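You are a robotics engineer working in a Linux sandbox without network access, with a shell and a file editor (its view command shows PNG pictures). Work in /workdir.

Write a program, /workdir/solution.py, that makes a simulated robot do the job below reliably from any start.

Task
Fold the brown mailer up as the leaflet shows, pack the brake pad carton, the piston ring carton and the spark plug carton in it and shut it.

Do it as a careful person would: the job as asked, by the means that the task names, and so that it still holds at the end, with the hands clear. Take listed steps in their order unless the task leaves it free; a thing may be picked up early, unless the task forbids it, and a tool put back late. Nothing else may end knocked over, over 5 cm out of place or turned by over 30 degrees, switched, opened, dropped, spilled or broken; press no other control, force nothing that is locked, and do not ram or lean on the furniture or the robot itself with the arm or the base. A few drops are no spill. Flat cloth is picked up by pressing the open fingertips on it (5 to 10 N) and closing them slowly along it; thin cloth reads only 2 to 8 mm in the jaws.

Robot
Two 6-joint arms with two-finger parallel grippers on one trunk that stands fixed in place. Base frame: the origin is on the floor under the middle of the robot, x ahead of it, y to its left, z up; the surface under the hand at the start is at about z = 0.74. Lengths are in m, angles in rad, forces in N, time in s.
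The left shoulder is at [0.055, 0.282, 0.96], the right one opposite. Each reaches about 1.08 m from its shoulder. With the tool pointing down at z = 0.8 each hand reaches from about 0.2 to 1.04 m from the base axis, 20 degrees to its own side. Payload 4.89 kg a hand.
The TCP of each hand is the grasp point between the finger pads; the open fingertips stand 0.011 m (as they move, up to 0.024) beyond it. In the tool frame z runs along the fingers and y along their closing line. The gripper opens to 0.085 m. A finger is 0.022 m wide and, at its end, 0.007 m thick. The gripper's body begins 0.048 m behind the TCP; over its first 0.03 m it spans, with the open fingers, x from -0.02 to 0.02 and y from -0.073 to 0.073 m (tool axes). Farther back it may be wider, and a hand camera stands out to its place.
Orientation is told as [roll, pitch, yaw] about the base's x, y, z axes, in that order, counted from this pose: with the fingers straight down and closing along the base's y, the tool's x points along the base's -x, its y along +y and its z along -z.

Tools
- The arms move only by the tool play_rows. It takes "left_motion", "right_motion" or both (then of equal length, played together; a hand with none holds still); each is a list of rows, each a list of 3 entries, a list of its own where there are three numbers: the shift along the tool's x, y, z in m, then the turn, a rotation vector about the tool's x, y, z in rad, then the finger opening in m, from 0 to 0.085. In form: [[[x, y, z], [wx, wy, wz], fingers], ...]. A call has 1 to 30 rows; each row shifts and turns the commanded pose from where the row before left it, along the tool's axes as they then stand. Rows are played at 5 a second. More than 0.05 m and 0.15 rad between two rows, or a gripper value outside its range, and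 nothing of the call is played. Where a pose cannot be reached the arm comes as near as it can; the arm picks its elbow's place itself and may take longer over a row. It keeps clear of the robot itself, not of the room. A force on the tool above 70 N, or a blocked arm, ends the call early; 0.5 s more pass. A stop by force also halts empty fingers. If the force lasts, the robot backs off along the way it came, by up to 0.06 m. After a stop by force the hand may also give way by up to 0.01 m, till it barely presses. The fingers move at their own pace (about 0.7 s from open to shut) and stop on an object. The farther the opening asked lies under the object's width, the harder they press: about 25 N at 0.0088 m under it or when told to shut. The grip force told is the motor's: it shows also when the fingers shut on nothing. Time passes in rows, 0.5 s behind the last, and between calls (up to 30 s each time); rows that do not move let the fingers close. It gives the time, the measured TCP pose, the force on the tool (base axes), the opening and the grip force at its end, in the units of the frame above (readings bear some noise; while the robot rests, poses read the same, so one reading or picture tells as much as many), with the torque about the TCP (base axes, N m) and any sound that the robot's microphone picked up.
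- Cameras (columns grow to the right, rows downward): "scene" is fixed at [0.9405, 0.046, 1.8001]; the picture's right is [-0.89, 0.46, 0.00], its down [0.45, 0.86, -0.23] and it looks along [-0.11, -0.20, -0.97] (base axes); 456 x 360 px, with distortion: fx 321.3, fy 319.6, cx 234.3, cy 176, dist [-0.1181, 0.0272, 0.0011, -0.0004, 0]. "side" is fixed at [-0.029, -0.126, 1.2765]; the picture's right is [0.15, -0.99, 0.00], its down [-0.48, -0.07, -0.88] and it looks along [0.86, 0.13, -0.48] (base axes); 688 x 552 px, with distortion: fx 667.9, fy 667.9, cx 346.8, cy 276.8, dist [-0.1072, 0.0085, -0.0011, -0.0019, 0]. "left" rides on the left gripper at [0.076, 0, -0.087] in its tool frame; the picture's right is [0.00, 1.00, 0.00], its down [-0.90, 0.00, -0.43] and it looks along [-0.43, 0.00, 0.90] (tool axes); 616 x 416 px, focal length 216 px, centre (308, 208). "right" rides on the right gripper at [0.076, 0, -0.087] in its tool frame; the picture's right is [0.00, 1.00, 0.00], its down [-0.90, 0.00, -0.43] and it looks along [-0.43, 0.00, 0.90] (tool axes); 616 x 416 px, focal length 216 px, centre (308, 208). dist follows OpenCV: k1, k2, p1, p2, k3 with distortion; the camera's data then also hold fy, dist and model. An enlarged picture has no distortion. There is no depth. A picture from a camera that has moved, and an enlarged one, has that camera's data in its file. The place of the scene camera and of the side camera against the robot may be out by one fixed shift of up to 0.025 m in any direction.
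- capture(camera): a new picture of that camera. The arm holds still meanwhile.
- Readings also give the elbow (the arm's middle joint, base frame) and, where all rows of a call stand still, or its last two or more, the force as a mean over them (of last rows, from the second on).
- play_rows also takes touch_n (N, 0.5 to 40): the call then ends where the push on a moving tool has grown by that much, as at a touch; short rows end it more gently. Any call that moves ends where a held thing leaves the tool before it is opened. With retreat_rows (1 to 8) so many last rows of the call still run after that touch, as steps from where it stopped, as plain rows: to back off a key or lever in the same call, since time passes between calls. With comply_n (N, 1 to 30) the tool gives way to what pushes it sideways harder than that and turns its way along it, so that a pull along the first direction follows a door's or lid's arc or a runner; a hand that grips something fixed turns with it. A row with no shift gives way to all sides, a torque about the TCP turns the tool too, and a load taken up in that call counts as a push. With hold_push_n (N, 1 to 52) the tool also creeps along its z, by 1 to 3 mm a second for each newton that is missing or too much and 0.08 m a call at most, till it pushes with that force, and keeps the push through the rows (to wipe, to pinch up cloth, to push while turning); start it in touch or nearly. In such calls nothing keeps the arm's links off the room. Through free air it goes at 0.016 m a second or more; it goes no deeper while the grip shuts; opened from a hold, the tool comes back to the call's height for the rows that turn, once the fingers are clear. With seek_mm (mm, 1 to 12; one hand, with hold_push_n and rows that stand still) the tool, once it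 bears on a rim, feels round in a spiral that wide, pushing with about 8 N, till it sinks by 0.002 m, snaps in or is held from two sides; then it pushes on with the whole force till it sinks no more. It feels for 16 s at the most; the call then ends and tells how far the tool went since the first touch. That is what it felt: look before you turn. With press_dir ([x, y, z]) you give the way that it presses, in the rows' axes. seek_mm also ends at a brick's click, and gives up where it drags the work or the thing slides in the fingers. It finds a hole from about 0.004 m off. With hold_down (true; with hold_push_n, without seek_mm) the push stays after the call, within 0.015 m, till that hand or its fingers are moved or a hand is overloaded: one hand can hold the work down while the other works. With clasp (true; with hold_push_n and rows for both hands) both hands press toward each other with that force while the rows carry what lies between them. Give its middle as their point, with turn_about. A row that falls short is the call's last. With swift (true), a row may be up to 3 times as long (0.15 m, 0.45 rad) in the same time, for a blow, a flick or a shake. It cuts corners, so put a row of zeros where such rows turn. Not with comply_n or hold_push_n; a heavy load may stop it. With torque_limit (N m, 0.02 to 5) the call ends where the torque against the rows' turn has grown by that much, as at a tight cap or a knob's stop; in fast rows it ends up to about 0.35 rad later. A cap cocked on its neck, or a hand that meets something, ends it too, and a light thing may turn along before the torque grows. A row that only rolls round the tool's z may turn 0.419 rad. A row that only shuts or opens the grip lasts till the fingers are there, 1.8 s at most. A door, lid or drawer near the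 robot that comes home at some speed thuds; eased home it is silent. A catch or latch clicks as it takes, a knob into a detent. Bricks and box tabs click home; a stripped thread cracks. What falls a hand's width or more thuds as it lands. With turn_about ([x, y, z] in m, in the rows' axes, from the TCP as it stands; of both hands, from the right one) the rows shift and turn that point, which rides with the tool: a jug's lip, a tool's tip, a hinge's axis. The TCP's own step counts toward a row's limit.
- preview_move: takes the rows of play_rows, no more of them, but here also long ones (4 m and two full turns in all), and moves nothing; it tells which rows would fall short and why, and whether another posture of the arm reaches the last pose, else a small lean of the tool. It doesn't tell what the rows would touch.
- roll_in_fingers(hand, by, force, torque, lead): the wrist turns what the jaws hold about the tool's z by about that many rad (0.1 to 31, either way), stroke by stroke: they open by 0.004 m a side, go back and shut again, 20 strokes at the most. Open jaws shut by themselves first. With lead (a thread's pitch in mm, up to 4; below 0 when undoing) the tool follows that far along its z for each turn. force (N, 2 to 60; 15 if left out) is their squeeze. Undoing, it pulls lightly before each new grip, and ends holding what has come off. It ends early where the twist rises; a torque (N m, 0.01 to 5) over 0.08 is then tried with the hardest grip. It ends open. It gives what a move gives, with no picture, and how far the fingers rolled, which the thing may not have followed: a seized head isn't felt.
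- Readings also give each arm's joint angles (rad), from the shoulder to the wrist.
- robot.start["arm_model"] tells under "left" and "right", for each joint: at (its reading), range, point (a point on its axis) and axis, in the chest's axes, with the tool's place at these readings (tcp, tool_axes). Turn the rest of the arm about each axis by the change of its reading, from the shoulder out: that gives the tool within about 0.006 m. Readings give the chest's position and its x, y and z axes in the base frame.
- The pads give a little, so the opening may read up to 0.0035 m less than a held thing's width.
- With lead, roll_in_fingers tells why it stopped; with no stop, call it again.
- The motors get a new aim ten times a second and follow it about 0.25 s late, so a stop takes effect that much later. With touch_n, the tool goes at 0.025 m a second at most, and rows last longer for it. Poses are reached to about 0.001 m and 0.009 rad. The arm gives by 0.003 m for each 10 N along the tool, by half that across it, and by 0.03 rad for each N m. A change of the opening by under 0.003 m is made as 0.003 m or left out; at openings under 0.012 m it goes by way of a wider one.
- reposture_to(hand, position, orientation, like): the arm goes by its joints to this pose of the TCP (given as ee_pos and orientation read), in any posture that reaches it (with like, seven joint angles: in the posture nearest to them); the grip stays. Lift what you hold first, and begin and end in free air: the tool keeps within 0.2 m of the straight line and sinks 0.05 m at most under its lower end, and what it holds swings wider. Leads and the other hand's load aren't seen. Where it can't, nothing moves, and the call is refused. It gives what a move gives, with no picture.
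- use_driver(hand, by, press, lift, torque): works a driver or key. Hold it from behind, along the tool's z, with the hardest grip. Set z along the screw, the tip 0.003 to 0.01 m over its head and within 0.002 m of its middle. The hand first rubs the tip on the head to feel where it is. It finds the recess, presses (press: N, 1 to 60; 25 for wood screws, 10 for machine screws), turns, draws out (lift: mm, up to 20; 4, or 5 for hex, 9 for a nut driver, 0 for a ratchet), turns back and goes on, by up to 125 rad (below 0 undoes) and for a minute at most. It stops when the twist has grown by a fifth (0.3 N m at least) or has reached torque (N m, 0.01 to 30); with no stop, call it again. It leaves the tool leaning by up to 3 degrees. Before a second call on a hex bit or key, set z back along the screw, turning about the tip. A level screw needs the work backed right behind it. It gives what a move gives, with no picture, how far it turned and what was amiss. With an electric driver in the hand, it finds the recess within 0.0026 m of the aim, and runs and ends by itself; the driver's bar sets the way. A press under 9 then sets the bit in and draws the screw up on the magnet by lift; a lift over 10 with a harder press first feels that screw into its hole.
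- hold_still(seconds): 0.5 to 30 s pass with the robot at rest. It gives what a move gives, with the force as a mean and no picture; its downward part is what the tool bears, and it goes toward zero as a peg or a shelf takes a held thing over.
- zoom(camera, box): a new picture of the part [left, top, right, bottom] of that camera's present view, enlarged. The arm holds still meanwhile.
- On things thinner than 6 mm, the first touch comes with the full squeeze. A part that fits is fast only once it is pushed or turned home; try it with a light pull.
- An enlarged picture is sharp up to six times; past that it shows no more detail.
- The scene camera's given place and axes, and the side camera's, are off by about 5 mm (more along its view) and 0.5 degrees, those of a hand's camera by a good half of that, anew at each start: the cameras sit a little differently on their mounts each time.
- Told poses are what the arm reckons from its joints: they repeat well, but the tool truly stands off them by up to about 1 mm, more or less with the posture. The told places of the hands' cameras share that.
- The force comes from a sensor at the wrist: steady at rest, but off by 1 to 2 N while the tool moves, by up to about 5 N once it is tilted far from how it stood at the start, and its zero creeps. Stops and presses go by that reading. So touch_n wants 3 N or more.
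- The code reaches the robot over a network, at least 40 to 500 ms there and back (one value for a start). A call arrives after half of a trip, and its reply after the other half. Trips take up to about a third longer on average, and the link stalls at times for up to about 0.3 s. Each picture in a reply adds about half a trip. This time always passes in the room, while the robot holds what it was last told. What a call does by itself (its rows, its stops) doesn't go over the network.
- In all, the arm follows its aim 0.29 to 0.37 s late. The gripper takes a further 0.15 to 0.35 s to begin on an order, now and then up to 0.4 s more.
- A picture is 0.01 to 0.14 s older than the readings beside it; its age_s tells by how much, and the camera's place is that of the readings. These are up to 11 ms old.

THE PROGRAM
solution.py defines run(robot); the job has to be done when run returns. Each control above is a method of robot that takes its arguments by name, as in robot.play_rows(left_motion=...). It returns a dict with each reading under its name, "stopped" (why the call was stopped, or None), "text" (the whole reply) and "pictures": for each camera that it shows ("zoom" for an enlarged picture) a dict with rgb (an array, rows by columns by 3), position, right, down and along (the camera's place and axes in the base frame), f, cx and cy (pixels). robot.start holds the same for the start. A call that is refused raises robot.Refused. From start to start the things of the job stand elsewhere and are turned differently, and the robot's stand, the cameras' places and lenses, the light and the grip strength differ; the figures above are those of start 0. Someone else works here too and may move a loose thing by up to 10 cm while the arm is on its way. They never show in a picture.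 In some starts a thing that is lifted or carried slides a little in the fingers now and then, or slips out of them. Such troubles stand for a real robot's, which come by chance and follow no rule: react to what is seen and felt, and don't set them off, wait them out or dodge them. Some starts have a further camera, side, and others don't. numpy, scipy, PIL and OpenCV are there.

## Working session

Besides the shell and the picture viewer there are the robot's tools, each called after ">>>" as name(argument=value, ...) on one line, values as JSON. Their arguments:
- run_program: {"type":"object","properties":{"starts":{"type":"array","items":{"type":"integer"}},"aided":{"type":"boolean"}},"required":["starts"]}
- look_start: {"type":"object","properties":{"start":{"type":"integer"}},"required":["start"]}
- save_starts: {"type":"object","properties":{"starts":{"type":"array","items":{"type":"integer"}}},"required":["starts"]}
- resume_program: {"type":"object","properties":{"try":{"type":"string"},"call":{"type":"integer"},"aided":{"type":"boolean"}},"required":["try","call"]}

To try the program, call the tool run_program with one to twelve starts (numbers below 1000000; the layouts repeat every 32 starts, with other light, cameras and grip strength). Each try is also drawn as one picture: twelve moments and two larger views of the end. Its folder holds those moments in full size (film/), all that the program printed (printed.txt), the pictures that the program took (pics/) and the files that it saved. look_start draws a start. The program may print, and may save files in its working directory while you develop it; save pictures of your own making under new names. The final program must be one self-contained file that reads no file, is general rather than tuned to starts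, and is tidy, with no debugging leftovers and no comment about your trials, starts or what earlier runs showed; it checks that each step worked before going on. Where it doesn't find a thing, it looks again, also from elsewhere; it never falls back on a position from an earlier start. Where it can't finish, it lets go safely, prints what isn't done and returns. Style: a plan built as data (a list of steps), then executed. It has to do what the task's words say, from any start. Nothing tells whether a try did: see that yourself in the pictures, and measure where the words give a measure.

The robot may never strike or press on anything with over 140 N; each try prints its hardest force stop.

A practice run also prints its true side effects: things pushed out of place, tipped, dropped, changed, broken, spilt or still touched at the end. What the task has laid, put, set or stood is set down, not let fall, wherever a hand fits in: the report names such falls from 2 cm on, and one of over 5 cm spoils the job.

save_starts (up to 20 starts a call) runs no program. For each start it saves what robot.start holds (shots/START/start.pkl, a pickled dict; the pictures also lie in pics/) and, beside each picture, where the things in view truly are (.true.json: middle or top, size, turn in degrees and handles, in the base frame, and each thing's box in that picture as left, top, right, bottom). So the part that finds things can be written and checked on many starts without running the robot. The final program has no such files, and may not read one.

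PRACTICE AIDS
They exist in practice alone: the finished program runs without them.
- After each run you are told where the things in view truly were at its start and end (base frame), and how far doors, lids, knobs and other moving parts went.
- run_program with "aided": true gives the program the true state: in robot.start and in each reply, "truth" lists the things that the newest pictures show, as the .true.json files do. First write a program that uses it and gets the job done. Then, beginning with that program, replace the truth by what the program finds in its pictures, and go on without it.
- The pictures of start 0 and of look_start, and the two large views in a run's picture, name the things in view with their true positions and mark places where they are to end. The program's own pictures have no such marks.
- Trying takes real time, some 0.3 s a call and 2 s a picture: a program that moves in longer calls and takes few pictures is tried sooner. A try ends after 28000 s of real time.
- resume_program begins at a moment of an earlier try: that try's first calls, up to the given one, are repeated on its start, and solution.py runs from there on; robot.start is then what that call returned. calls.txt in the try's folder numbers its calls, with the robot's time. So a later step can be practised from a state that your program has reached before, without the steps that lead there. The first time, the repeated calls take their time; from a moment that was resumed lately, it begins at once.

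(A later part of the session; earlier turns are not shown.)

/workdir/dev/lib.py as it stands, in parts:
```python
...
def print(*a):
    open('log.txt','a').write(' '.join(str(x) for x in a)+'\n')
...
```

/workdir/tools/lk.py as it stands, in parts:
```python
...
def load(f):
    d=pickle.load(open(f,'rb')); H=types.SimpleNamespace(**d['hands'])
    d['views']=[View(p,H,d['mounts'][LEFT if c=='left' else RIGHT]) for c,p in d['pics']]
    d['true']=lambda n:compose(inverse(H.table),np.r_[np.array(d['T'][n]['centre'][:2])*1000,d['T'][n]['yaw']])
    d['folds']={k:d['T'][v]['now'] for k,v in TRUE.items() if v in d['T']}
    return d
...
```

View /workdir/tmp/r1052.png

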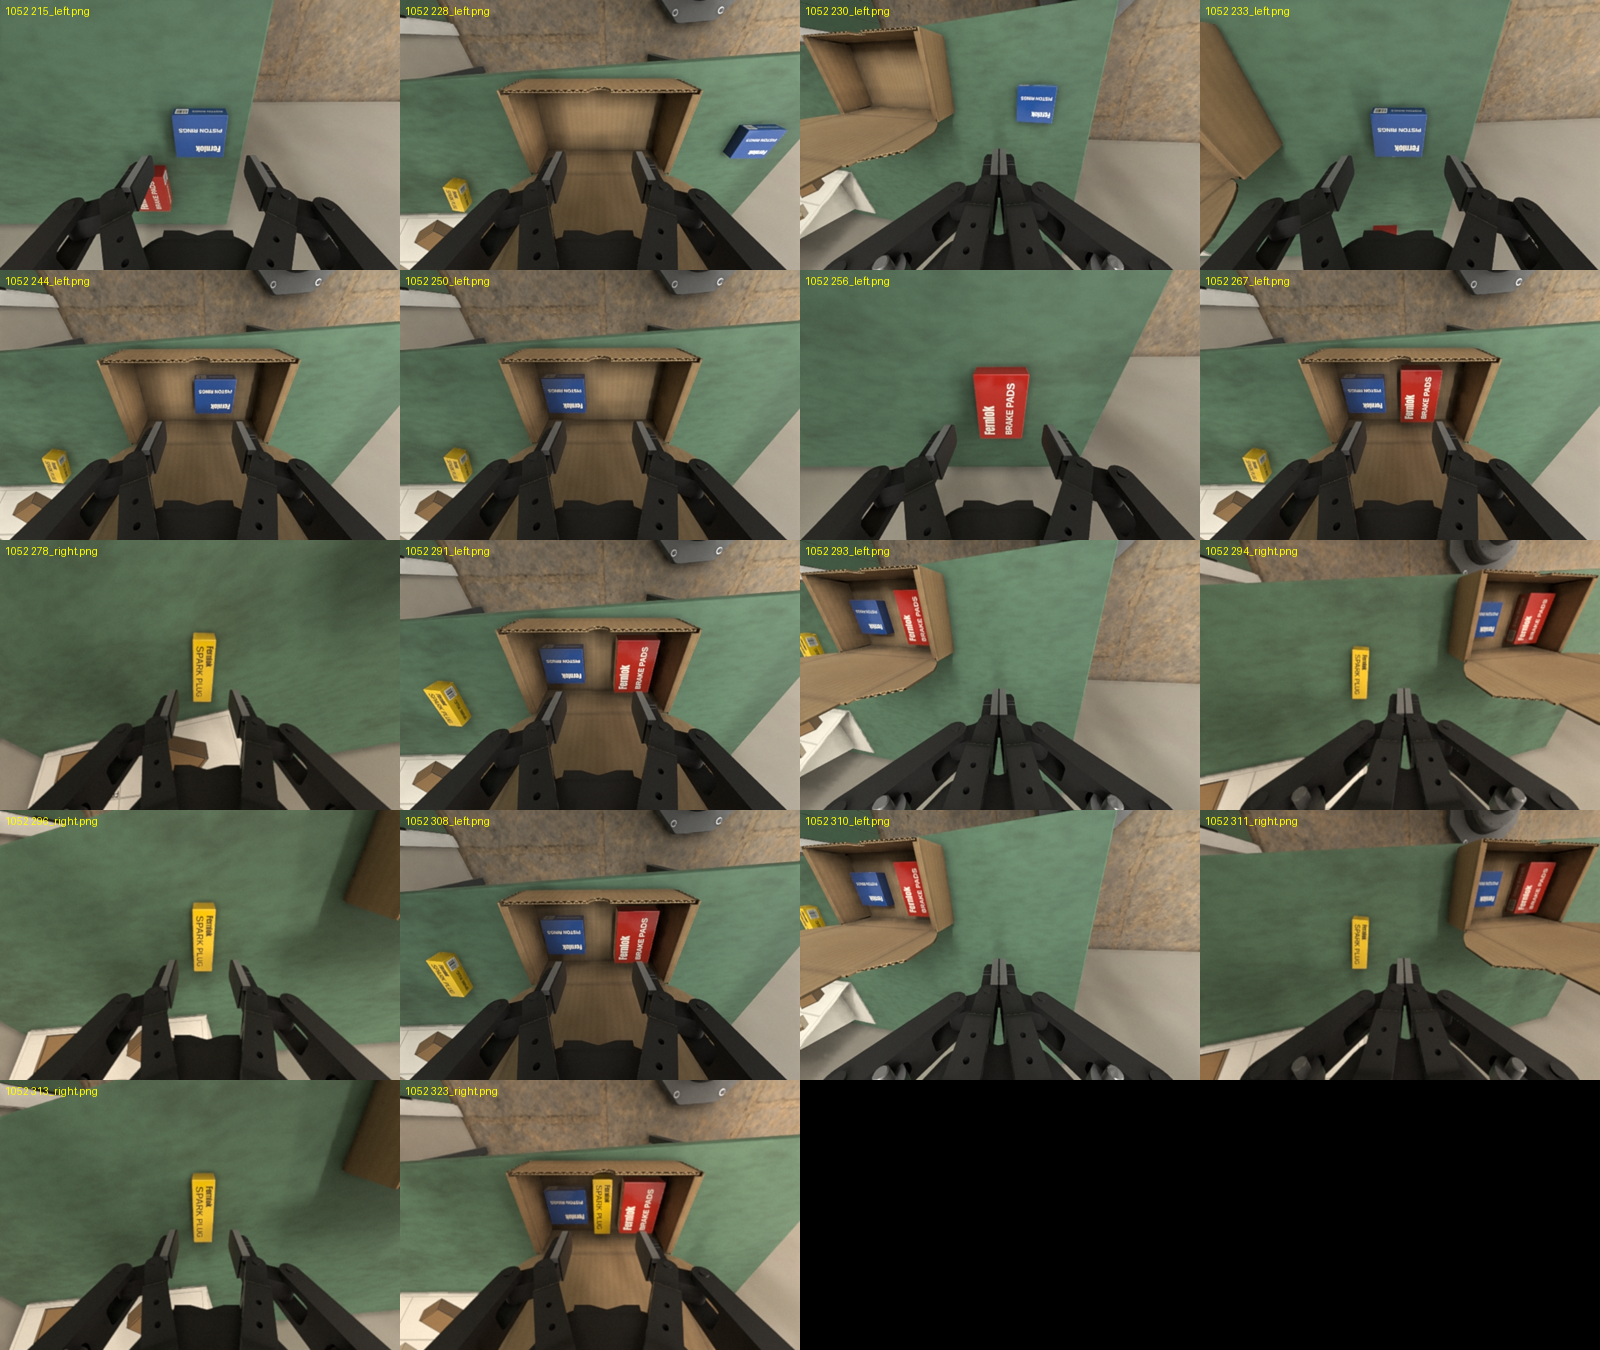

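View /workdir/tmp/r1054.png

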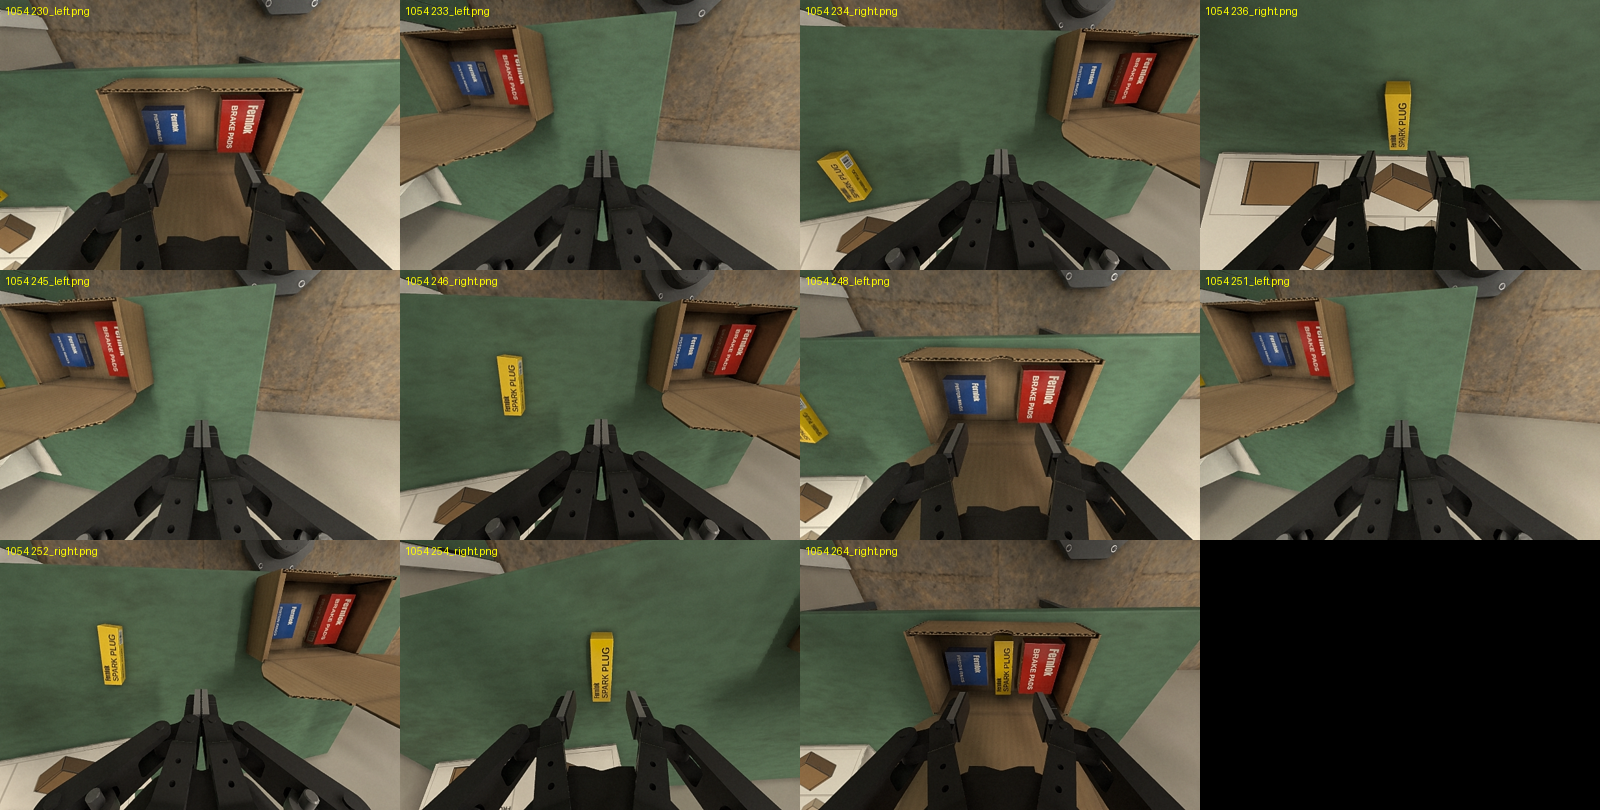

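```bash
cd /workdir && cat > tools/looks.py <<'EOF'
"""looks.py NNN : the sequence of looks of final-build runs. S stand-by pair, P other pair, I inside the box, c over a carton"""
import glob,os,sys,json,numpy as np
for d in sorted(glob.glob(f'/workdir/runs/{sys.argv[1]}_*')):
    n=[(int(os.path.basename(f)[:3]),os.path.basename(f)[4:-5],np.array(json.load(open(f))['position'])) for f in sorted(glob.glob(d+'/pics/*.json')) if 'true' not in f and f.endswith(('left.json','right.json'))]
    n=[x for x in n if x[0]>0]
    sl,sr=n[-2][2],n[-1][2]; mid=(sl+sr)/2
    out=[];i=0
    while i<len(n):
        k,c,p=n[i]
        if c=='left' and i+1<len(n) and n[i+1][1]=='right' and n[i+1][0]-k<=2 and (n[i+1][0]-k==1 or abs(n[i+1][2][2]-p[2])<.03):
            out.append('S' if abs(p[2]-sl[2])<.008 and abs(n[i+1][2][2]-sr[2])<.008 else 'P'); i+=2; continue
        out.append(('I' if np.linalg.norm((p-mid)[:2])<.13 and p[2]>.93 else f'c{k}')+c[0]); i+=1
    print(d[-4:],'S=%d'%out.count('S'),' '.join(out))
EOF
python3 tools/looks.py 069; cp -r src src_069
```

```text
1024 S=15 P P c12l c14l P c31l P P P P P S S S S S S S S c206l Il Il S c230l c232l Il Il S c254r Ir S S S S S
1026 S=17 P P c12l P P P P P P P S S S S S S S S c204l Il Il S c227l Il Il S c250r Ir S S S S S S S
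1028 S=15 P P c12r c14r P P P S S S S S S S S c179l Il Il Il Il S c216l Il Il S c238r Ir S S S S S
1029 S=16 P P c12l P P P c44r P P P S S S S S S S S c201l Il Il Il S c231l Il Il S c253r Ir S S S S S S
1030 S=15 P P c12l c14l P c31l P P P P P P P S S S S S S S S c216l Il Il S c239l Il Il S c261r Ir S S S S S
1037 S=15 P P c12l P c29l P P P P P S S S S S S S S c203l Il Il S c226l Il Il S c249r Ir S S S S S
1044 S=15 P P c12l P P P c44l P P P S S S S S S S S c205l Il Il S c227l c229l Il Il S c252r Ir S S S S S
1045 S=15 P P c12l P c29l P P P P P P P S S S S S S S S c219l Il Il S c241l Il Il S c264r Ir S S S S S
1048 S=15 P P c12l P P P P P P P S S S S S S S S c204l Il Il S c227l c229l Il Il S c252r Ir S S S S S
1051 S=17 P P c12l P P P P P P P S S S S S S S S c203l S Il S c221l Il Il S c244l Il Il S c266r Ir S S S S S
1052 S=21 P P c12l P c28l P P P P P P P S S S S S S S S c215l S Il S c233l Il Il S c256l Il Il S c278r S Il S c296r S Il S c313r Ir S S S S S
1054 S=17 P P c12l P c28l P P P S S S S S S S S c189l Il Il S c213l Il Il S c236r S Il S c254r Ir S S S S S
```

>>> run_program(starts=[2049,2051,2055,2056,2057,2058,2059,2060,2062,2063], aided=false)

```text
start 2049: the program ran to its end; ended at 522 s after 251 calls; force stops 1, the hardest at 70 N; side effects: none; picture: runs/070_start2049/film.png
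truly, at the start (base frame, m): brown mailer middle [0.68, -0.186, 0.741], turned -33.0 degrees; brake pad carton middle [0.608, 0.158, 0.751], turned 9.0 degrees; brown mailer inside top [0.682, -0.182, 0.743], turned -33.0 degrees; piston ring carton middle [0.839, 0.118, 0.749], turned 52.0 degrees; spark plug carton middle [0.993, -0.36, 0.752], turned -145.0 degrees; brown mailer right front ear middle [0.735, -0.323, 0.741], turned to -0.0 degrees (shut 90.0, open 0.0); brown mailer front wall middle [0.633, -0.257, 0.741], turned to 0.0 degrees (shut 90.0, open 0.0); brown mailer right outer wall middle [0.784, -0.254, 0.741], turned to -0.0 degrees (shut 90.0, open 0.0); brown mailer left front ear middle [0.533, -0.19, 0.741], turned to -0.0 degrees (shut 90.0, open 0.0); brown mailer right wall top middle [0.809, -0.271, 0.741], turned to 0.0 degrees (shut 90.0, open 0.0); brown mailer right inner wall middle [0.834, -0.287, 0.741], turned to 0.0 degrees (shut 90.0, open 0.0); brown mailer left lid wing middle [0.685, 0.016, 0.741], turned to 0.0 degrees (shut 90.0, open 0.0); brown mailer left outer wall middle [0.575, -0.117, 0.741], turned to -0.0 degrees (shut 90.0, open 0.0); brown mailer left back ear middle [0.625, -0.049, 0.741], turned to 0.0 degrees (shut 90.0, open 0.0); brown mailer right back ear middle [0.827, -0.182, 0.741], turned to 0.0 degrees (shut 90.0, open 0.0); brown mailer left wall top middle [0.55, -0.101, 0.741], turned to 0.0 degrees (shut 90.0, open 0.0)
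truly, at the end (base frame, m): brown mailer middle [0.622, -0.167, 0.741], turned -49.0 degrees; brake pad carton middle [0.576, 0.173, 0.751], turned 45.0 degrees; brown mailer inside top [0.625, -0.165, 0.743], turned -49.0 degrees; piston ring carton middle [0.912, 0.104, 0.749], turned 53.0 degrees; spark plug carton middle [0.993, -0.36, 0.752], turned -145.0 degrees; brown mailer left lid wing middle [0.594, -0.05, 0.854], turned to 9.3 degrees (shut 90.0, open 0.0); mailer leaflet middle [1.178, -0.235, 0.873], turned -44.0 degrees; brown mailer left wall top middle [0.559, -0.096, 0.794], turned to 91.1 degrees (shut 90.0, open 0.0); brown mailer tuck flap middle [0.667, -0.127, 0.932], turned to -0.0 degrees (shut 90.0, open 0.0); brown mailer left back ear middle [0.584, -0.074, 0.767], turned to 89.5 degrees (shut 90.0, open 0.0); brown mailer left outer wall middle [0.557, -0.093, 0.768], turned to 89.5 degrees (shut 90.0, open 0.0); brown mailer left inner wall middle [0.561, -0.099, 0.768], turned to 88.2 degrees (shut 90.0, open 0.0); brown mailer right lid wing middle [0.737, -0.207, 0.854], turned to 0.0 degrees (shut 90.0, open 0.0); brown mailer left front ear middle [0.534, -0.118, 0.767], turned to 89.5 degrees (shut 90.0, open 0.0); brown mailer lid middle [0.667, -0.128, 0.852], turned to 0.4 degrees (shut 90.0, open 0.0); brown mailer back wall middle [0.666, -0.128, 0.768], turned to 89.2 degrees (shut 90.0, open 0.0)
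truly, parts that move: brown mailer right front ear turns from 90 (shut) to 0 (open) degrees: -0 at the start, -2.5 to 161.9 on the way, 89.5 at the end; brown mailer front wall turns from 90 (shut) to 0 (open) degrees: 0 at the start, -3.2 to 135.7 on the way, 89.2 at the end; brown mailer right outer wall turns from 90 (shut) to 0 (open) degrees: -0 at the start, -0.1 to 90.5 on the way, 89.5 at the end; brown mailer left front ear turns from 90 (shut) to 0 (open) degrees: -0 at the start, -2.5 to 172 on the way, 89.5 at the end; brown mailer right wall top turns from 90 (shut) to 0 (open) degrees: 0 at the start, -0.7 to 98.7 on the way, 93.1 at the end; brown mailer right inner wall turns from 90 (shut) to 0 (open) degrees: 0 at the start, 0 to 108.8 on the way, 86.1 at the end; brown mailer left lid wing turns from 90 (shut) to 0 (open) degrees: 0 at the start, 0 to 22.5 on the way, 9.3 at the end; brown mailer left outer wall turns from 90 (shut) to 0 (open) degrees: -0 at the start, -0 to 90.5 on the way, 89.5 at the end
Stopped: a pose is out of reach.
Not done: pack the piston ring carton; pack the brake pad carton; pack the spark plug carton; fold the lid's right wing; fold the lid's left wing; fold the tuck flap; shut the lid.

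start 2051: the program ran to its end; ended at 604 s after 293 calls; force stops 0; side effects: none; picture: runs/070_start2051/film.png
truly, at the start (base frame, m): brown mailer middle [0.778, -0.164, 0.741], turned -24.0 degrees; brake pad carton middle [0.559, 0.096, 0.751], turned 151.0 degrees; brown mailer inside top [0.779, -0.16, 0.743], turned -24.0 degrees; piston ring carton middle [0.822, 0.19, 0.749], turned 174.0 degrees; spark plug carton middle [0.923, -0.395, 0.752], turned -118.0 degrees; brown mailer front wall middle [0.743, -0.242, 0.741], turned to 0.0 degrees (shut 90.0, open 0.0); brown mailer left front ear middle [0.633, -0.192, 0.741], turned to -0.0 degrees (shut 90.0, open 0.0); brown mailer left lid wing middle [0.75, 0.036, 0.741], turned to 0.0 degrees (shut 90.0, open 0.0); brown mailer left back ear middle [0.702, -0.038, 0.741], turned to 0.0 degrees (shut 90.0, open 0.0); brown mailer left inner wall middle [0.609, -0.089, 0.741], turned to 0.0 degrees (shut 90.0, open 0.0); brown mailer right front ear middle [0.854, -0.29, 0.741], turned to -0.0 degrees (shut 90.0, open 0.0); brown mailer left outer wall middle [0.664, -0.113, 0.741], turned to -0.0 degrees (shut 90.0, open 0.0); brown mailer left wall top middle [0.636, -0.101, 0.741], turned to 0.0 degrees (shut 90.0, open 0.0); brown mailer right outer wall middle [0.892, -0.215, 0.741], turned to -0.0 degrees (shut 90.0, open 0.0); brown mailer right wall top middle [0.919, -0.227, 0.741], turned to 0.0 degrees (shut 90.0, open 0.0); brown mailer back wall middle [0.813, -0.086, 0.741], turned to -0.0 degrees (shut 90.0, open 0.0)
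truly, at the end (base frame, m): brown mailer middle [0.598, -0.071, 0.741], turned -48.0 degrees; brake pad carton middle [0.566, -0.031, 0.754], turned -138.0 degrees; brown mailer inside top [0.601, -0.069, 0.743], turned -48.0 degrees; piston ring carton middle [0.633, -0.105, 0.752], turned -138.0 degrees; spark plug carton middle [0.597, -0.067, 0.755], turned -137.0 degrees; brown mailer right wall top middle [0.661, -0.142, 0.794], turned to 93.4 degrees (shut 90.0, open 0.0); brown mailer left wall top middle [0.534, 0.0, 0.794], turned to 90.6 degrees (shut 90.0, open 0.0); brown mailer right back ear middle [0.685, -0.12, 0.766], turned to 89.5 degrees (shut 90.0, open 0.0); brown mailer left back ear middle [0.559, 0.021, 0.766], turned to 89.5 degrees (shut 90.0, open 0.0); brown mailer right outer wall middle [0.663, -0.145, 0.768], turned to 89.5 degrees (shut 90.0, open 0.0); brown mailer left outer wall middle [0.532, 0.002, 0.768], turned to 89.5 degrees (shut 90.0, open 0.0); brown mailer right lid wing middle [0.656, -0.137, 0.773], turned to 88.8 degrees (shut 90.0, open 0.0); brown mailer right inner wall middle [0.659, -0.139, 0.768], turned to 85.8 degrees (shut 90.0, open 0.0); brown mailer left inner wall middle [0.537, -0.003, 0.768], turned to 88.7 degrees (shut 90.0, open 0.0); brown mailer left lid wing middle [0.539, -0.007, 0.773], turned to 90.1 degrees (shut 90.0, open 0.0); brown mailer right front ear middle [0.636, -0.164, 0.767], turned to 89.5 degrees (shut 90.0, open 0.0)
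truly, parts that move: brown mailer front wall turns from 90 (shut) to 0 (open) degrees: 0 at the start, -3.2 to 134.8 on the way, 89.2 at the end; brown mailer left front ear turns from 90 (shut) to 0 (open) degrees: -0 at the start, -1.2 to 172 on the way, 89.5 at the end; brown mailer left lid wing turns from 90 (shut) to 0 (open) degrees: 0 at the start, 0 to 171.9 on the way, 90.1 at the end; brown mailer left back ear turns from 90 (shut) to 0 (open) degrees: 0 at the start, -68.8 to 162.4 on the way, 89.5 at the end; brown mailer left inner wall turns from 90 (shut) to 0 (open) degrees: 0 at the start, 0 to 110.2 on the way, 88.7 at the end; brown mailer right front ear turns from 90 (shut) to 0 (open) degrees: -0 at the start, -1.2 to 166.6 on the way, 89.5 at the end; brown mailer left outer wall turns from 90 (shut) to 0 (open) degrees: -0 at the start, -0.1 to 90.5 on the way, 89.5 at the end; brown mailer left wall top turns from 90 (shut) to 0 (open) degrees: 0 at the start, 0 to 98.2 on the way, 90.6 at the end
The mailer is folded, packed and shut.

start 2055: the program ran to its end; ended at 608 s after 273 calls; force stops 0; side effects: none; picture: runs/070_start2055/film.png
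truly, at the start (base frame, m): brown mailer middle [0.699, -0.082, 0.741], turned -72.0 degrees; brake pad carton middle [0.614, 0.165, 0.751], turned 52.0 degrees; brown mailer inside top [0.702, -0.081, 0.743], turned -72.0 degrees; piston ring carton middle [0.495, 0.078, 0.749], turned 75.0 degrees; spark plug carton middle [0.94, -0.378, 0.752], turned -3.0 degrees; brown mailer right front ear middle [0.657, -0.224, 0.741], turned to -0.0 degrees (shut 90.0, open 0.0); brown mailer right inner wall middle [0.757, -0.257, 0.741], turned to 0.0 degrees (shut 90.0, open 0.0); brown mailer right wall top middle [0.748, -0.229, 0.741], turned to 0.0 degrees (shut 90.0, open 0.0); brown mailer right outer wall middle [0.738, -0.201, 0.741], turned to -0.0 degrees (shut 90.0, open 0.0); brown mailer left inner wall middle [0.64, 0.092, 0.741], turned to 0.0 degrees (shut 90.0, open 0.0); brown mailer right back ear middle [0.817, -0.17, 0.741], turned to 0.0 degrees (shut 90.0, open 0.0); brown mailer left wall top middle [0.65, 0.065, 0.741], turned to 0.0 degrees (shut 90.0, open 0.0); brown mailer front wall middle [0.618, -0.109, 0.741], turned to 0.0 degrees (shut 90.0, open 0.0); brown mailer left front ear middle [0.58, 0.006, 0.741], turned to -0.0 degrees (shut 90.0, open 0.0); brown mailer left outer wall middle [0.659, 0.036, 0.741], turned to -0.0 degrees (shut 90.0, open 0.0); brown mailer left back ear middle [0.74, 0.059, 0.741], turned to 0.0 degrees (shut 90.0, open 0.0)
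truly, at the end (base frame, m): brown mailer middle [0.624, -0.173, 0.741], turned -45.0 degrees; brake pad carton middle [0.59, -0.136, 0.754], turned -135.0 degrees; brown mailer inside top [0.627, -0.17, 0.743], turned -45.0 degrees; piston ring carton middle [0.662, -0.207, 0.752], turned 136.0 degrees; brown mailer left wall top middle [0.556, -0.106, 0.795], turned to 90.2 degrees (shut 90.0, open 0.0); brown mailer right wall top middle [0.692, -0.24, 0.794], turned to 93.2 degrees (shut 90.0, open 0.0); brown mailer left back ear middle [0.579, -0.083, 0.766], turned to 89.5 degrees (shut 90.0, open 0.0); brown mailer right back ear middle [0.715, -0.216, 0.766], turned to 89.5 degrees (shut 90.0, open 0.0); brown mailer left outer wall middle [0.554, -0.103, 0.768], turned to 89.5 degrees (shut 90.0, open 0.0); brown mailer right outer wall middle [0.694, -0.242, 0.768], turned to 89.5 degrees (shut 90.0, open 0.0); brown mailer left inner wall middle [0.559, -0.108, 0.768], turned to 89.0 degrees (shut 90.0, open 0.0); brown mailer left lid wing middle [0.562, -0.112, 0.773], turned to 91.1 degrees (shut 90.0, open 0.0); brown mailer right inner wall middle [0.689, -0.237, 0.768], turned to 86.0 degrees (shut 90.0, open 0.0); brown mailer right lid wing middle [0.686, -0.234, 0.773], turned to 90.6 degrees (shut 90.0, open 0.0); brown mailer left front ear middle [0.533, -0.13, 0.767], turned to 89.5 degrees (shut 90.0, open 0.0); brown mailer lid middle [0.625, -0.172, 0.792], turned to 90.9 degrees (shut 90.0, open 0.0)
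truly, parts that move: brown mailer right front ear turns from 90 (shut) to 0 (open) degrees: -0 at the start, -1.2 to 163.8 on the way, 89.5 at the end; brown mailer right inner wall turns from 90 (shut) to 0 (open) degrees: 0 at the start, 0 to 109.2 on the way, 86 at the end; brown mailer right wall top turns from 90 (shut) to 0 (open) degrees: 0 at the start, -0.7 to 99.1 on the way, 93.2 at the end; brown mailer right outer wall turns from 90 (shut) to 0 (open) degrees: -0 at the start, -0 to 90.5 on the way, 89.5 at the end; brown mailer left inner wall turns from 90 (shut) to 0 (open) degrees: 0 at the start, 0 to 109.2 on the way, 89 at the end; brown mailer right back ear turns from 90 (shut) to 0 (open) degrees: 0 at the start, -67.1 to 162.2 on the way, 89.5 at the end; brown mailer left wall top turns from 90 (shut) to 0 (open) degrees: 0 at the start, 0 to 98.7 on the way, 90.2 at the end; brown mailer front wall turns from 90 (shut) to 0 (open) degrees: 0 at the start, -3.2 to 134.8 on the way, 89.1 at the end
The mailer is folded, packed and shut.

start 2056: the program ran to its end; ended at 592 s after 273 calls; force stops 0; side effects: none; picture: runs/070_start2056/film.png
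truly, at the start (base frame, m): brown mailer middle [0.772, -0.046, 0.741], turned -52.0 degrees; brake pad carton middle [0.514, 0.053, 0.751], turned -70.0 degrees; brown mailer inside top [0.775, -0.044, 0.743], turned -52.0 degrees; piston ring carton middle [0.727, 0.223, 0.749], turned 88.0 degrees; spark plug carton middle [0.99, -0.378, 0.752], turned 117.0 degrees; brown mailer right front ear middle [0.781, -0.193, 0.741], turned to -0.0 degrees (shut 90.0, open 0.0); brown mailer front wall middle [0.705, -0.099, 0.741], turned to 0.0 degrees (shut 90.0, open 0.0); brown mailer left inner wall middle [0.658, 0.098, 0.741], turned to 0.0 degrees (shut 90.0, open 0.0); brown mailer left back ear middle [0.763, 0.101, 0.741], turned to 0.0 degrees (shut 90.0, open 0.0); brown mailer left wall top middle [0.676, 0.075, 0.741], turned to 0.0 degrees (shut 90.0, open 0.0); brown mailer left lid wing middle [0.841, 0.143, 0.741], turned to 0.0 degrees (shut 90.0, open 0.0); brown mailer right outer wall middle [0.85, -0.144, 0.741], turned to -0.0 degrees (shut 90.0, open 0.0); brown mailer right wall top middle [0.868, -0.168, 0.741], turned to 0.0 degrees (shut 90.0, open 0.0); brown mailer left outer wall middle [0.695, 0.052, 0.741], turned to -0.0 degrees (shut 90.0, open 0.0); brown mailer right inner wall middle [0.887, -0.191, 0.741], turned to 0.0 degrees (shut 90.0, open 0.0); brown mailer left front ear middle [0.631, -0.004, 0.741], turned to -0.0 degrees (shut 90.0, open 0.0)
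truly, at the end (base frame, m): brown mailer middle [0.608, -0.083, 0.741], turned -48.0 degrees; brake pad carton middle [0.576, -0.042, 0.754], turned 41.0 degrees; brown mailer inside top [0.611, -0.08, 0.743], turned -48.0 degrees; piston ring carton middle [0.643, -0.118, 0.752], turned 132.0 degrees; spark plug carton middle [0.609, -0.079, 0.755], turned -138.0 degrees; brown mailer right wall top middle [0.672, -0.154, 0.794], turned to 93.3 degrees (shut 90.0, open 0.0); brown mailer left wall top middle [0.545, -0.011, 0.795], turned to 89.5 degrees (shut 90.0, open 0.0); brown mailer left back ear middle [0.57, 0.01, 0.766], turned to 89.5 degrees (shut 90.0, open 0.0); brown mailer right back ear middle [0.696, -0.132, 0.766], turned to 89.5 degrees (shut 90.0, open 0.0); brown mailer right outer wall middle [0.674, -0.156, 0.768], turned to 89.5 degrees (shut 90.0, open 0.0); brown mailer left outer wall middle [0.543, -0.009, 0.768], turned to 89.5 degrees (shut 90.0, open 0.0); brown mailer left inner wall middle [0.548, -0.014, 0.769], turned to 89.7 degrees (shut 90.0, open 0.0); brown mailer right inner wall middle [0.669, -0.151, 0.768], turned to 85.9 degrees (shut 90.0, open 0.0); brown mailer right lid wing middle [0.666, -0.148, 0.773], turned to 90.6 degrees (shut 90.0, open 0.0); brown mailer left lid wing middle [0.551, -0.018, 0.773], turned to 90.8 degrees (shut 90.0, open 0.0); brown mailer right front ear middle [0.647, -0.176, 0.767], turned to 89.5 degrees (shut 90.0, open 0.0)
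truly, parts that move: brown mailer right front ear turns from 90 (shut) to 0 (open) degrees: -0 at the start, -1.1 to 164.7 on the way, 89.5 at the end; brown mailer front wall turns from 90 (shut) to 0 (open) degrees: 0 at the start, -3.2 to 134.7 on the way, 89.2 at the end; brown mailer left inner wall turns from 90 (shut) to 0 (open) degrees: 0 at the start, 0 to 109.3 on the way, 89.7 at the end; brown mailer left back ear turns from 90 (shut) to 0 (open) degrees: 0 at the start, -69.6 to 161.8 on the way, 89.5 at the end; brown mailer left wall top turns from 90 (shut) to 0 (open) degrees: 0 at the start, -0.3 to 98.7 on the way, 89.5 at the end; brown mailer left lid wing turns from 90 (shut) to 0 (open) degrees: 0 at the start, 0 to 172 on the way, 90.8 at the end; brown mailer right outer wall turns from 90 (shut) to 0 (open) degrees: -0 at the start, -0.1 to 90.5 on the way, 89.5 at the end; brown mailer right wall top turns from 90 (shut) to 0 (open) degrees: 0 at the start, -0.7 to 99.1 on the way, 93.3 at the end
The mailer is folded, packed and shut.

start 2057: the program ran to its end; ended at 588 s after 284 calls; force stops 0; side effects: none; picture: runs/070_start2057/film.png
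truly, at the start (base frame, m): brown mailer middle [0.774, -0.083, 0.741], turned -23.0 degrees; brake pad carton middle [0.516, 0.176, 0.751], turned -79.0 degrees; brown mailer inside top [0.776, -0.079, 0.743], turned -23.0 degrees; piston ring carton middle [0.672, 0.244, 0.749], turned -177.0 degrees; spark plug carton middle [0.943, -0.284, 0.752], turned 130.0 degrees; brown mailer front wall middle [0.741, -0.161, 0.741], turned to 0.0 degrees (shut 90.0, open 0.0); brown mailer right front ear middle [0.853, -0.207, 0.741], turned to -0.0 degrees (shut 90.0, open 0.0); brown mailer left lid wing middle [0.742, 0.116, 0.741], turned to 0.0 degrees (shut 90.0, open 0.0); brown mailer left front ear middle [0.63, -0.114, 0.741], turned to -0.0 degrees (shut 90.0, open 0.0); brown mailer left back ear middle [0.695, 0.042, 0.741], turned to 0.0 degrees (shut 90.0, open 0.0); brown mailer right outer wall middle [0.889, -0.131, 0.741], turned to -0.0 degrees (shut 90.0, open 0.0); brown mailer left inner wall middle [0.604, -0.012, 0.741], turned to 0.0 degrees (shut 90.0, open 0.0); brown mailer left wall top middle [0.631, -0.023, 0.741], turned to 0.0 degrees (shut 90.0, open 0.0); brown mailer right wall top middle [0.917, -0.142, 0.741], turned to 0.0 degrees (shut 90.0, open 0.0); brown mailer left outer wall middle [0.659, -0.035, 0.741], turned to -0.0 degrees (shut 90.0, open 0.0); brown mailer right inner wall middle [0.944, -0.154, 0.741], turned to 0.0 degrees (shut 90.0, open 0.0)
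truly, at the end (base frame, m): brown mailer middle [0.602, -0.076, 0.741], turned -45.0 degrees; brake pad carton middle [0.566, -0.036, 0.754], turned 45.0 degrees; brown mailer inside top [0.604, -0.073, 0.743], turned -45.0 degrees; piston ring carton middle [0.639, -0.108, 0.752], turned -44.0 degrees; spark plug carton middle [0.601, -0.07, 0.755], turned -135.0 degrees; brown mailer right wall top middle [0.669, -0.143, 0.794], turned to 91.9 degrees (shut 90.0, open 0.0); brown mailer left wall top middle [0.534, -0.009, 0.795], turned to 90.3 degrees (shut 90.0, open 0.0); brown mailer right back ear middle [0.692, -0.12, 0.766], turned to 89.5 degrees (shut 90.0, open 0.0); brown mailer left back ear middle [0.557, 0.014, 0.766], turned to 89.5 degrees (shut 90.0, open 0.0); brown mailer right outer wall middle [0.672, -0.145, 0.768], turned to 89.5 degrees (shut 90.0, open 0.0); brown mailer left outer wall middle [0.531, -0.006, 0.768], turned to 89.5 degrees (shut 90.0, open 0.0); brown mailer right inner wall middle [0.667, -0.14, 0.768], turned to 87.3 degrees (shut 90.0, open 0.0); brown mailer right lid wing middle [0.663, -0.137, 0.773], turned to 89.8 degrees (shut 90.0, open 0.0); brown mailer left inner wall middle [0.537, -0.012, 0.768], turned to 88.9 degrees (shut 90.0, open 0.0); brown mailer left lid wing middle [0.539, -0.015, 0.773], turned to 90.5 degrees (shut 90.0, open 0.0); brown mailer right front ear middle [0.646, -0.166, 0.767], turned to 89.5 degrees (shut 90.0, open 0.0)
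truly, parts that move: brown mailer front wall turns from 90 (shut) to 0 (open) degrees: 0 at the start, -2.9 to 135.5 on the way, 89.1 at the end; brown mailer right front ear turns from 90 (shut) to 0 (open) degrees: -0 at the start, -2.2 to 165.3 on the way, 89.5 at the end; brown mailer left lid wing turns from 90 (shut) to 0 (open) degrees: 0 at the start, 0 to 172 on the way, 90.5 at the end; brown mailer left front ear turns from 90 (shut) to 0 (open) degrees: -0 at the start, -2.2 to 170.9 on the way, 89.5 at the end; brown mailer left back ear turns from 90 (shut) to 0 (open) degrees: 0 at the start, -69.4 to 164.7 on the way, 89.5 at the end; brown mailer right outer wall turns from 90 (shut) to 0 (open) degrees: -0 at the start, -0.3 to 90.5 on the way, 89.5 at the end; brown mailer left inner wall turns from 90 (shut) to 0 (open) degrees: 0 at the start, 0 to 108.5 on the way, 88.9 at the end; brown mailer left wall top turns from 90 (shut) to 0 (open) degrees: 0 at the start, 0 to 98.7 on the way, 90.3 at the end
The mailer is folded, packed and shut.

start 2058: the program ran to its end; ended at 558 s after 257 calls; force stops 0; side effects: none; picture: runs/070_start2058/film.png
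truly, at the start (base frame, m): brown mailer middle [0.708, -0.182, 0.741], turned -38.0 degrees; brake pad carton middle [0.749, 0.196, 0.751], turned 172.0 degrees; brown mailer inside top [0.71, -0.179, 0.743], turned -38.0 degrees; piston ring carton middle [0.695, 0.091, 0.749], turned 23.0 degrees; spark plug carton middle [0.952, -0.235, 0.752], turned -48.0 degrees; brown mailer right front ear middle [0.751, -0.323, 0.741], turned to -0.0 degrees (shut 90.0, open 0.0); brown mailer front wall middle [0.655, -0.249, 0.741], turned to 0.0 degrees (shut 90.0, open 0.0); brown mailer right outer wall middle [0.806, -0.26, 0.741], turned to -0.0 degrees (shut 90.0, open 0.0); brown mailer right wall top middle [0.829, -0.278, 0.741], turned to 0.0 degrees (shut 90.0, open 0.0); brown mailer right inner wall middle [0.853, -0.296, 0.741], turned to 0.0 degrees (shut 90.0, open 0.0); brown mailer left front ear middle [0.561, -0.174, 0.741], turned to -0.0 degrees (shut 90.0, open 0.0); brown mailer right back ear middle [0.855, -0.191, 0.741], turned to 0.0 degrees (shut 90.0, open 0.0); brown mailer back wall middle [0.761, -0.115, 0.741], turned to -0.0 degrees (shut 90.0, open 0.0); brown mailer left outer wall middle [0.61, -0.105, 0.741], turned to -0.0 degrees (shut 90.0, open 0.0); brown mailer left wall top middle [0.586, -0.086, 0.741], turned to 0.0 degrees (shut 90.0, open 0.0); brown mailer left inner wall middle [0.563, -0.068, 0.741], turned to 0.0 degrees (shut 90.0, open 0.0)
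truly, at the end (base frame, m): brown mailer middle [0.624, -0.241, 0.741], turned -49.0 degrees; brake pad carton middle [0.593, -0.2, 0.754], turned -140.0 degrees; brown mailer inside top [0.627, -0.238, 0.743], turned -49.0 degrees; piston ring carton middle [0.658, -0.274, 0.752], turned 130.0 degrees; spark plug carton middle [0.624, -0.238, 0.755], turned -139.0 degrees; brown mailer right wall top middle [0.686, -0.313, 0.795], turned to 90.4 degrees (shut 90.0, open 0.0); brown mailer left wall top middle [0.562, -0.168, 0.795], turned to 88.4 degrees (shut 90.0, open 0.0); brown mailer right back ear middle [0.711, -0.292, 0.766], turned to 89.5 degrees (shut 90.0, open 0.0); brown mailer left back ear middle [0.587, -0.147, 0.766], turned to 89.5 degrees (shut 90.0, open 0.0); brown mailer right outer wall middle [0.688, -0.315, 0.768], turned to 89.5 degrees (shut 90.0, open 0.0); brown mailer left outer wall middle [0.56, -0.166, 0.768], turned to 89.5 degrees (shut 90.0, open 0.0); brown mailer right inner wall middle [0.684, -0.31, 0.768], turned to 88.8 degrees (shut 90.0, open 0.0); brown mailer right lid wing middle [0.681, -0.307, 0.773], turned to 89.9 degrees (shut 90.0, open 0.0); brown mailer left inner wall middle [0.565, -0.171, 0.769], turned to 90.9 degrees (shut 90.0, open 0.0); brown mailer left lid wing middle [0.568, -0.175, 0.773], turned to 90.2 degrees (shut 90.0, open 0.0); brown mailer right front ear middle [0.661, -0.335, 0.767], turned to 89.5 degrees (shut 90.0, open 0.0)
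truly, parts that move: brown mailer right front ear turns from 90 (shut) to 0 (open) degrees: -0 at the start, -1.6 to 165.4 on the way, 89.5 at the end; brown mailer front wall turns from 90 (shut) to 0 (open) degrees: 0 at the start, -3.1 to 135.1 on the way, 89.3 at the end; brown mailer right outer wall turns from 90 (shut) to 0 (open) degrees: -0 at the start, -0.1 to 90.5 on the way, 89.5 at the end; brown mailer right wall top turns from 90 (shut) to 0 (open) degrees: 0 at the start, -0.7 to 99.1 on the way, 90.4 at the end; brown mailer right inner wall turns from 90 (shut) to 0 (open) degrees: 0 at the start, 0 to 110.9 on the way, 88.8 at the end; brown mailer left front ear turns from 90 (shut) to 0 (open) degrees: -0 at the start, -1.6 to 172 on the way, 89.5 at the end; brown mailer right back ear turns from 90 (shut) to 0 (open) degrees: 0 at the start, -63.3 to 162.1 on the way, 89.5 at the end; brown mailer back wall turns from 90 (shut) to 0 (open) degrees: -0 at the start, -0.3 to 159.1 on the way, 91.1 at the end
The mailer is folded, packed and shut.

start 2059: the program ran to its end; ended at 557 s after 273 calls; force stops 0; side effects: none; picture: runs/070_start2059/film.png
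truly, at the start (base frame, m): brown mailer middle [0.661, -0.164, 0.741], turned -64.0 degrees; brake pad carton middle [0.53, 0.096, 0.751], turned 171.0 degrees; brown mailer inside top [0.665, -0.162, 0.743], turned -64.0 degrees; piston ring carton middle [0.435, 0.017, 0.749], turned 116.0 degrees; spark plug carton middle [0.84, -0.412, 0.752], turned -175.0 degrees; brown mailer left inner wall middle [0.581, 0.002, 0.741], turned to 0.0 degrees (shut 90.0, open 0.0); brown mailer left wall top middle [0.594, -0.024, 0.741], turned to 0.0 degrees (shut 90.0, open 0.0); brown mailer left outer wall middle [0.607, -0.051, 0.741], turned to -0.0 degrees (shut 90.0, open 0.0); brown mailer left back ear middle [0.685, -0.019, 0.741], turned to 0.0 degrees (shut 90.0, open 0.0); brown mailer front wall middle [0.584, -0.201, 0.741], turned to 0.0 degrees (shut 90.0, open 0.0); brown mailer left front ear middle [0.533, -0.092, 0.741], turned to -0.0 degrees (shut 90.0, open 0.0); brown mailer right front ear middle [0.638, -0.309, 0.741], turned to -0.0 degrees (shut 90.0, open 0.0); brown mailer left lid wing middle [0.769, 0.006, 0.741], turned to 0.0 degrees (shut 90.0, open 0.0); brown mailer right outer wall middle [0.715, -0.277, 0.741], turned to -0.0 degrees (shut 90.0, open 0.0); brown mailer right wall top middle [0.728, -0.304, 0.741], turned to 0.0 degrees (shut 90.0, open 0.0); brown mailer back wall middle [0.738, -0.127, 0.741], turned to -0.0 degrees (shut 90.0, open 0.0)
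truly, at the end (base frame, m): brown mailer middle [0.625, -0.242, 0.741], turned -49.0 degrees; brake pad carton middle [0.594, -0.199, 0.754], turned -140.0 degrees; brown mailer inside top [0.628, -0.24, 0.743], turned -49.0 degrees; piston ring carton middle [0.659, -0.279, 0.752], turned -49.0 degrees; spark plug carton middle [0.625, -0.241, 0.755], turned -139.0 degrees; brown mailer right wall top middle [0.687, -0.314, 0.794], turned to 93.1 degrees (shut 90.0, open 0.0); brown mailer left wall top middle [0.563, -0.17, 0.795], turned to 90.1 degrees (shut 90.0, open 0.0); brown mailer right back ear middle [0.712, -0.293, 0.766], turned to 89.5 degrees (shut 90.0, open 0.0); brown mailer left back ear middle [0.587, -0.149, 0.766], turned to 89.5 degrees (shut 90.0, open 0.0); brown mailer right outer wall middle [0.689, -0.317, 0.768], turned to 89.5 degrees (shut 90.0, open 0.0); brown mailer left outer wall middle [0.56, -0.168, 0.768], turned to 89.5 degrees (shut 90.0, open 0.0); brown mailer right inner wall middle [0.685, -0.311, 0.768], turned to 86.1 degrees (shut 90.0, open 0.0); brown mailer right lid wing middle [0.681, -0.308, 0.773], turned to 89.7 degrees (shut 90.0, open 0.0); brown mailer left inner wall middle [0.565, -0.173, 0.768], turned to 89.1 degrees (shut 90.0, open 0.0); brown mailer left lid wing middle [0.568, -0.177, 0.773], turned to 90.2 degrees (shut 90.0, open 0.0); brown mailer right front ear middle [0.662, -0.336, 0.767], turned to 89.5 degrees (shut 90.0, open 0.0)
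truly, parts that move: brown mailer left inner wall turns from 90 (shut) to 0 (open) degrees: 0 at the start, 0 to 107.5 on the way, 89.1 at the end; brown mailer left wall top turns from 90 (shut) to 0 (open) degrees: 0 at the start, 0 to 98.2 on the way, 90.1 at the end; brown mailer left outer wall turns from 90 (shut) to 0 (open) degrees: -0 at the start, -0 to 90.5 on the way, 89.5 at the end; brown mailer left back ear turns from 90 (shut) to 0 (open) degrees: 0 at the start, -60.7 to 163.2 on the way, 89.5 at the end; brown mailer front wall turns from 90 (shut) to 0 (open) degrees: 0 at the start, -2.8 to 135.3 on the way, 89.1 at the end; brown mailer left front ear turns from 90 (shut) to 0 (open) degrees: -0 at the start, -1.9 to 171.8 on the way, 89.5 at the end; brown mailer right front ear turns from 90 (shut) to 0 (open) degrees: -0 at the start, -1.9 to 163.4 on the way, 89.5 at the end; brown mailer left lid wing turns from 90 (shut) to 0 (open) degrees: 0 at the start, 0 to 172 on the way, 90.2 at the end
The mailer is folded, packed and shut.

start 2060: the program ran to its end; ended at 540 s after 259 calls; force stops 0; side effects: none; picture: runs/070_start2060/film.png
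truly, at the start (base frame, m): brown mailer middle [0.7, -0.034, 0.741], turned -51.0 degrees; brake pad carton middle [0.682, 0.283, 0.751], turned -120.0 degrees; brown mailer inside top [0.703, -0.031, 0.743], turned -51.0 degrees; piston ring carton middle [0.588, 0.215, 0.749], turned 156.0 degrees; spark plug carton middle [0.975, -0.295, 0.752], turned -44.0 degrees; brown mailer front wall middle [0.634, -0.088, 0.741], turned to 0.0 degrees (shut 90.0, open 0.0); brown mailer left front ear middle [0.558, 0.006, 0.741], turned to -0.0 degrees (shut 90.0, open 0.0); brown mailer right front ear middle [0.711, -0.181, 0.741], turned to -0.0 degrees (shut 90.0, open 0.0); brown mailer left lid wing middle [0.765, 0.157, 0.741], turned to 0.0 degrees (shut 90.0, open 0.0); brown mailer left back ear middle [0.689, 0.113, 0.741], turned to 0.0 degrees (shut 90.0, open 0.0); brown mailer left inner wall middle [0.584, 0.109, 0.741], turned to 0.0 degrees (shut 90.0, open 0.0); brown mailer left outer wall middle [0.621, 0.063, 0.741], turned to -0.0 degrees (shut 90.0, open 0.0); brown mailer right outer wall middle [0.779, -0.131, 0.741], turned to -0.0 degrees (shut 90.0, open 0.0); brown mailer left wall top middle [0.602, 0.086, 0.741], turned to 0.0 degrees (shut 90.0, open 0.0); brown mailer right wall top middle [0.798, -0.154, 0.741], turned to 0.0 degrees (shut 90.0, open 0.0); brown mailer right inner wall middle [0.817, -0.176, 0.741], turned to 0.0 degrees (shut 90.0, open 0.0)
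truly, at the end (base frame, m): brown mailer middle [0.606, -0.077, 0.741], turned -46.0 degrees; brake pad carton middle [0.572, -0.037, 0.754], turned 44.0 degrees; piston ring carton middle [0.642, -0.11, 0.752], turned -136.0 degrees; spark plug carton middle [0.607, -0.072, 0.755], turned 44.0 degrees; brown mailer right wall top middle [0.673, -0.145, 0.794], turned to 93.2 degrees (shut 90.0, open 0.0); brown mailer left wall top middle [0.54, -0.008, 0.795], turned to 88.9 degrees (shut 90.0, open 0.0); brown mailer left back ear middle [0.563, 0.014, 0.766], turned to 89.5 degrees (shut 90.0, open 0.0); brown mailer right outer wall middle [0.675, -0.147, 0.768], turned to 89.5 degrees (shut 90.0, open 0.0); brown mailer left outer wall middle [0.538, -0.006, 0.768], turned to 89.5 degrees (shut 90.0, open 0.0); brown mailer left inner wall middle [0.543, -0.011, 0.769], turned to 90.3 degrees (shut 90.0, open 0.0); brown mailer right inner wall middle [0.67, -0.142, 0.768], turned to 86.0 degrees (shut 90.0, open 0.0); brown mailer right lid wing middle [0.667, -0.139, 0.773], turned to 90.1 degrees (shut 90.0, open 0.0); brown mailer left lid wing middle [0.545, -0.015, 0.773], turned to 89.7 degrees (shut 90.0, open 0.0); brown mailer right front ear middle [0.649, -0.168, 0.767], turned to 89.5 degrees (shut 90.0, open 0.0); brown mailer left front ear middle [0.516, -0.032, 0.767], turned to 89.5 degrees (shut 90.0, open 0.0); brown mailer lid middle [0.607, -0.076, 0.792], turned to 90.9 degrees (shut 90.0, open 0.0)
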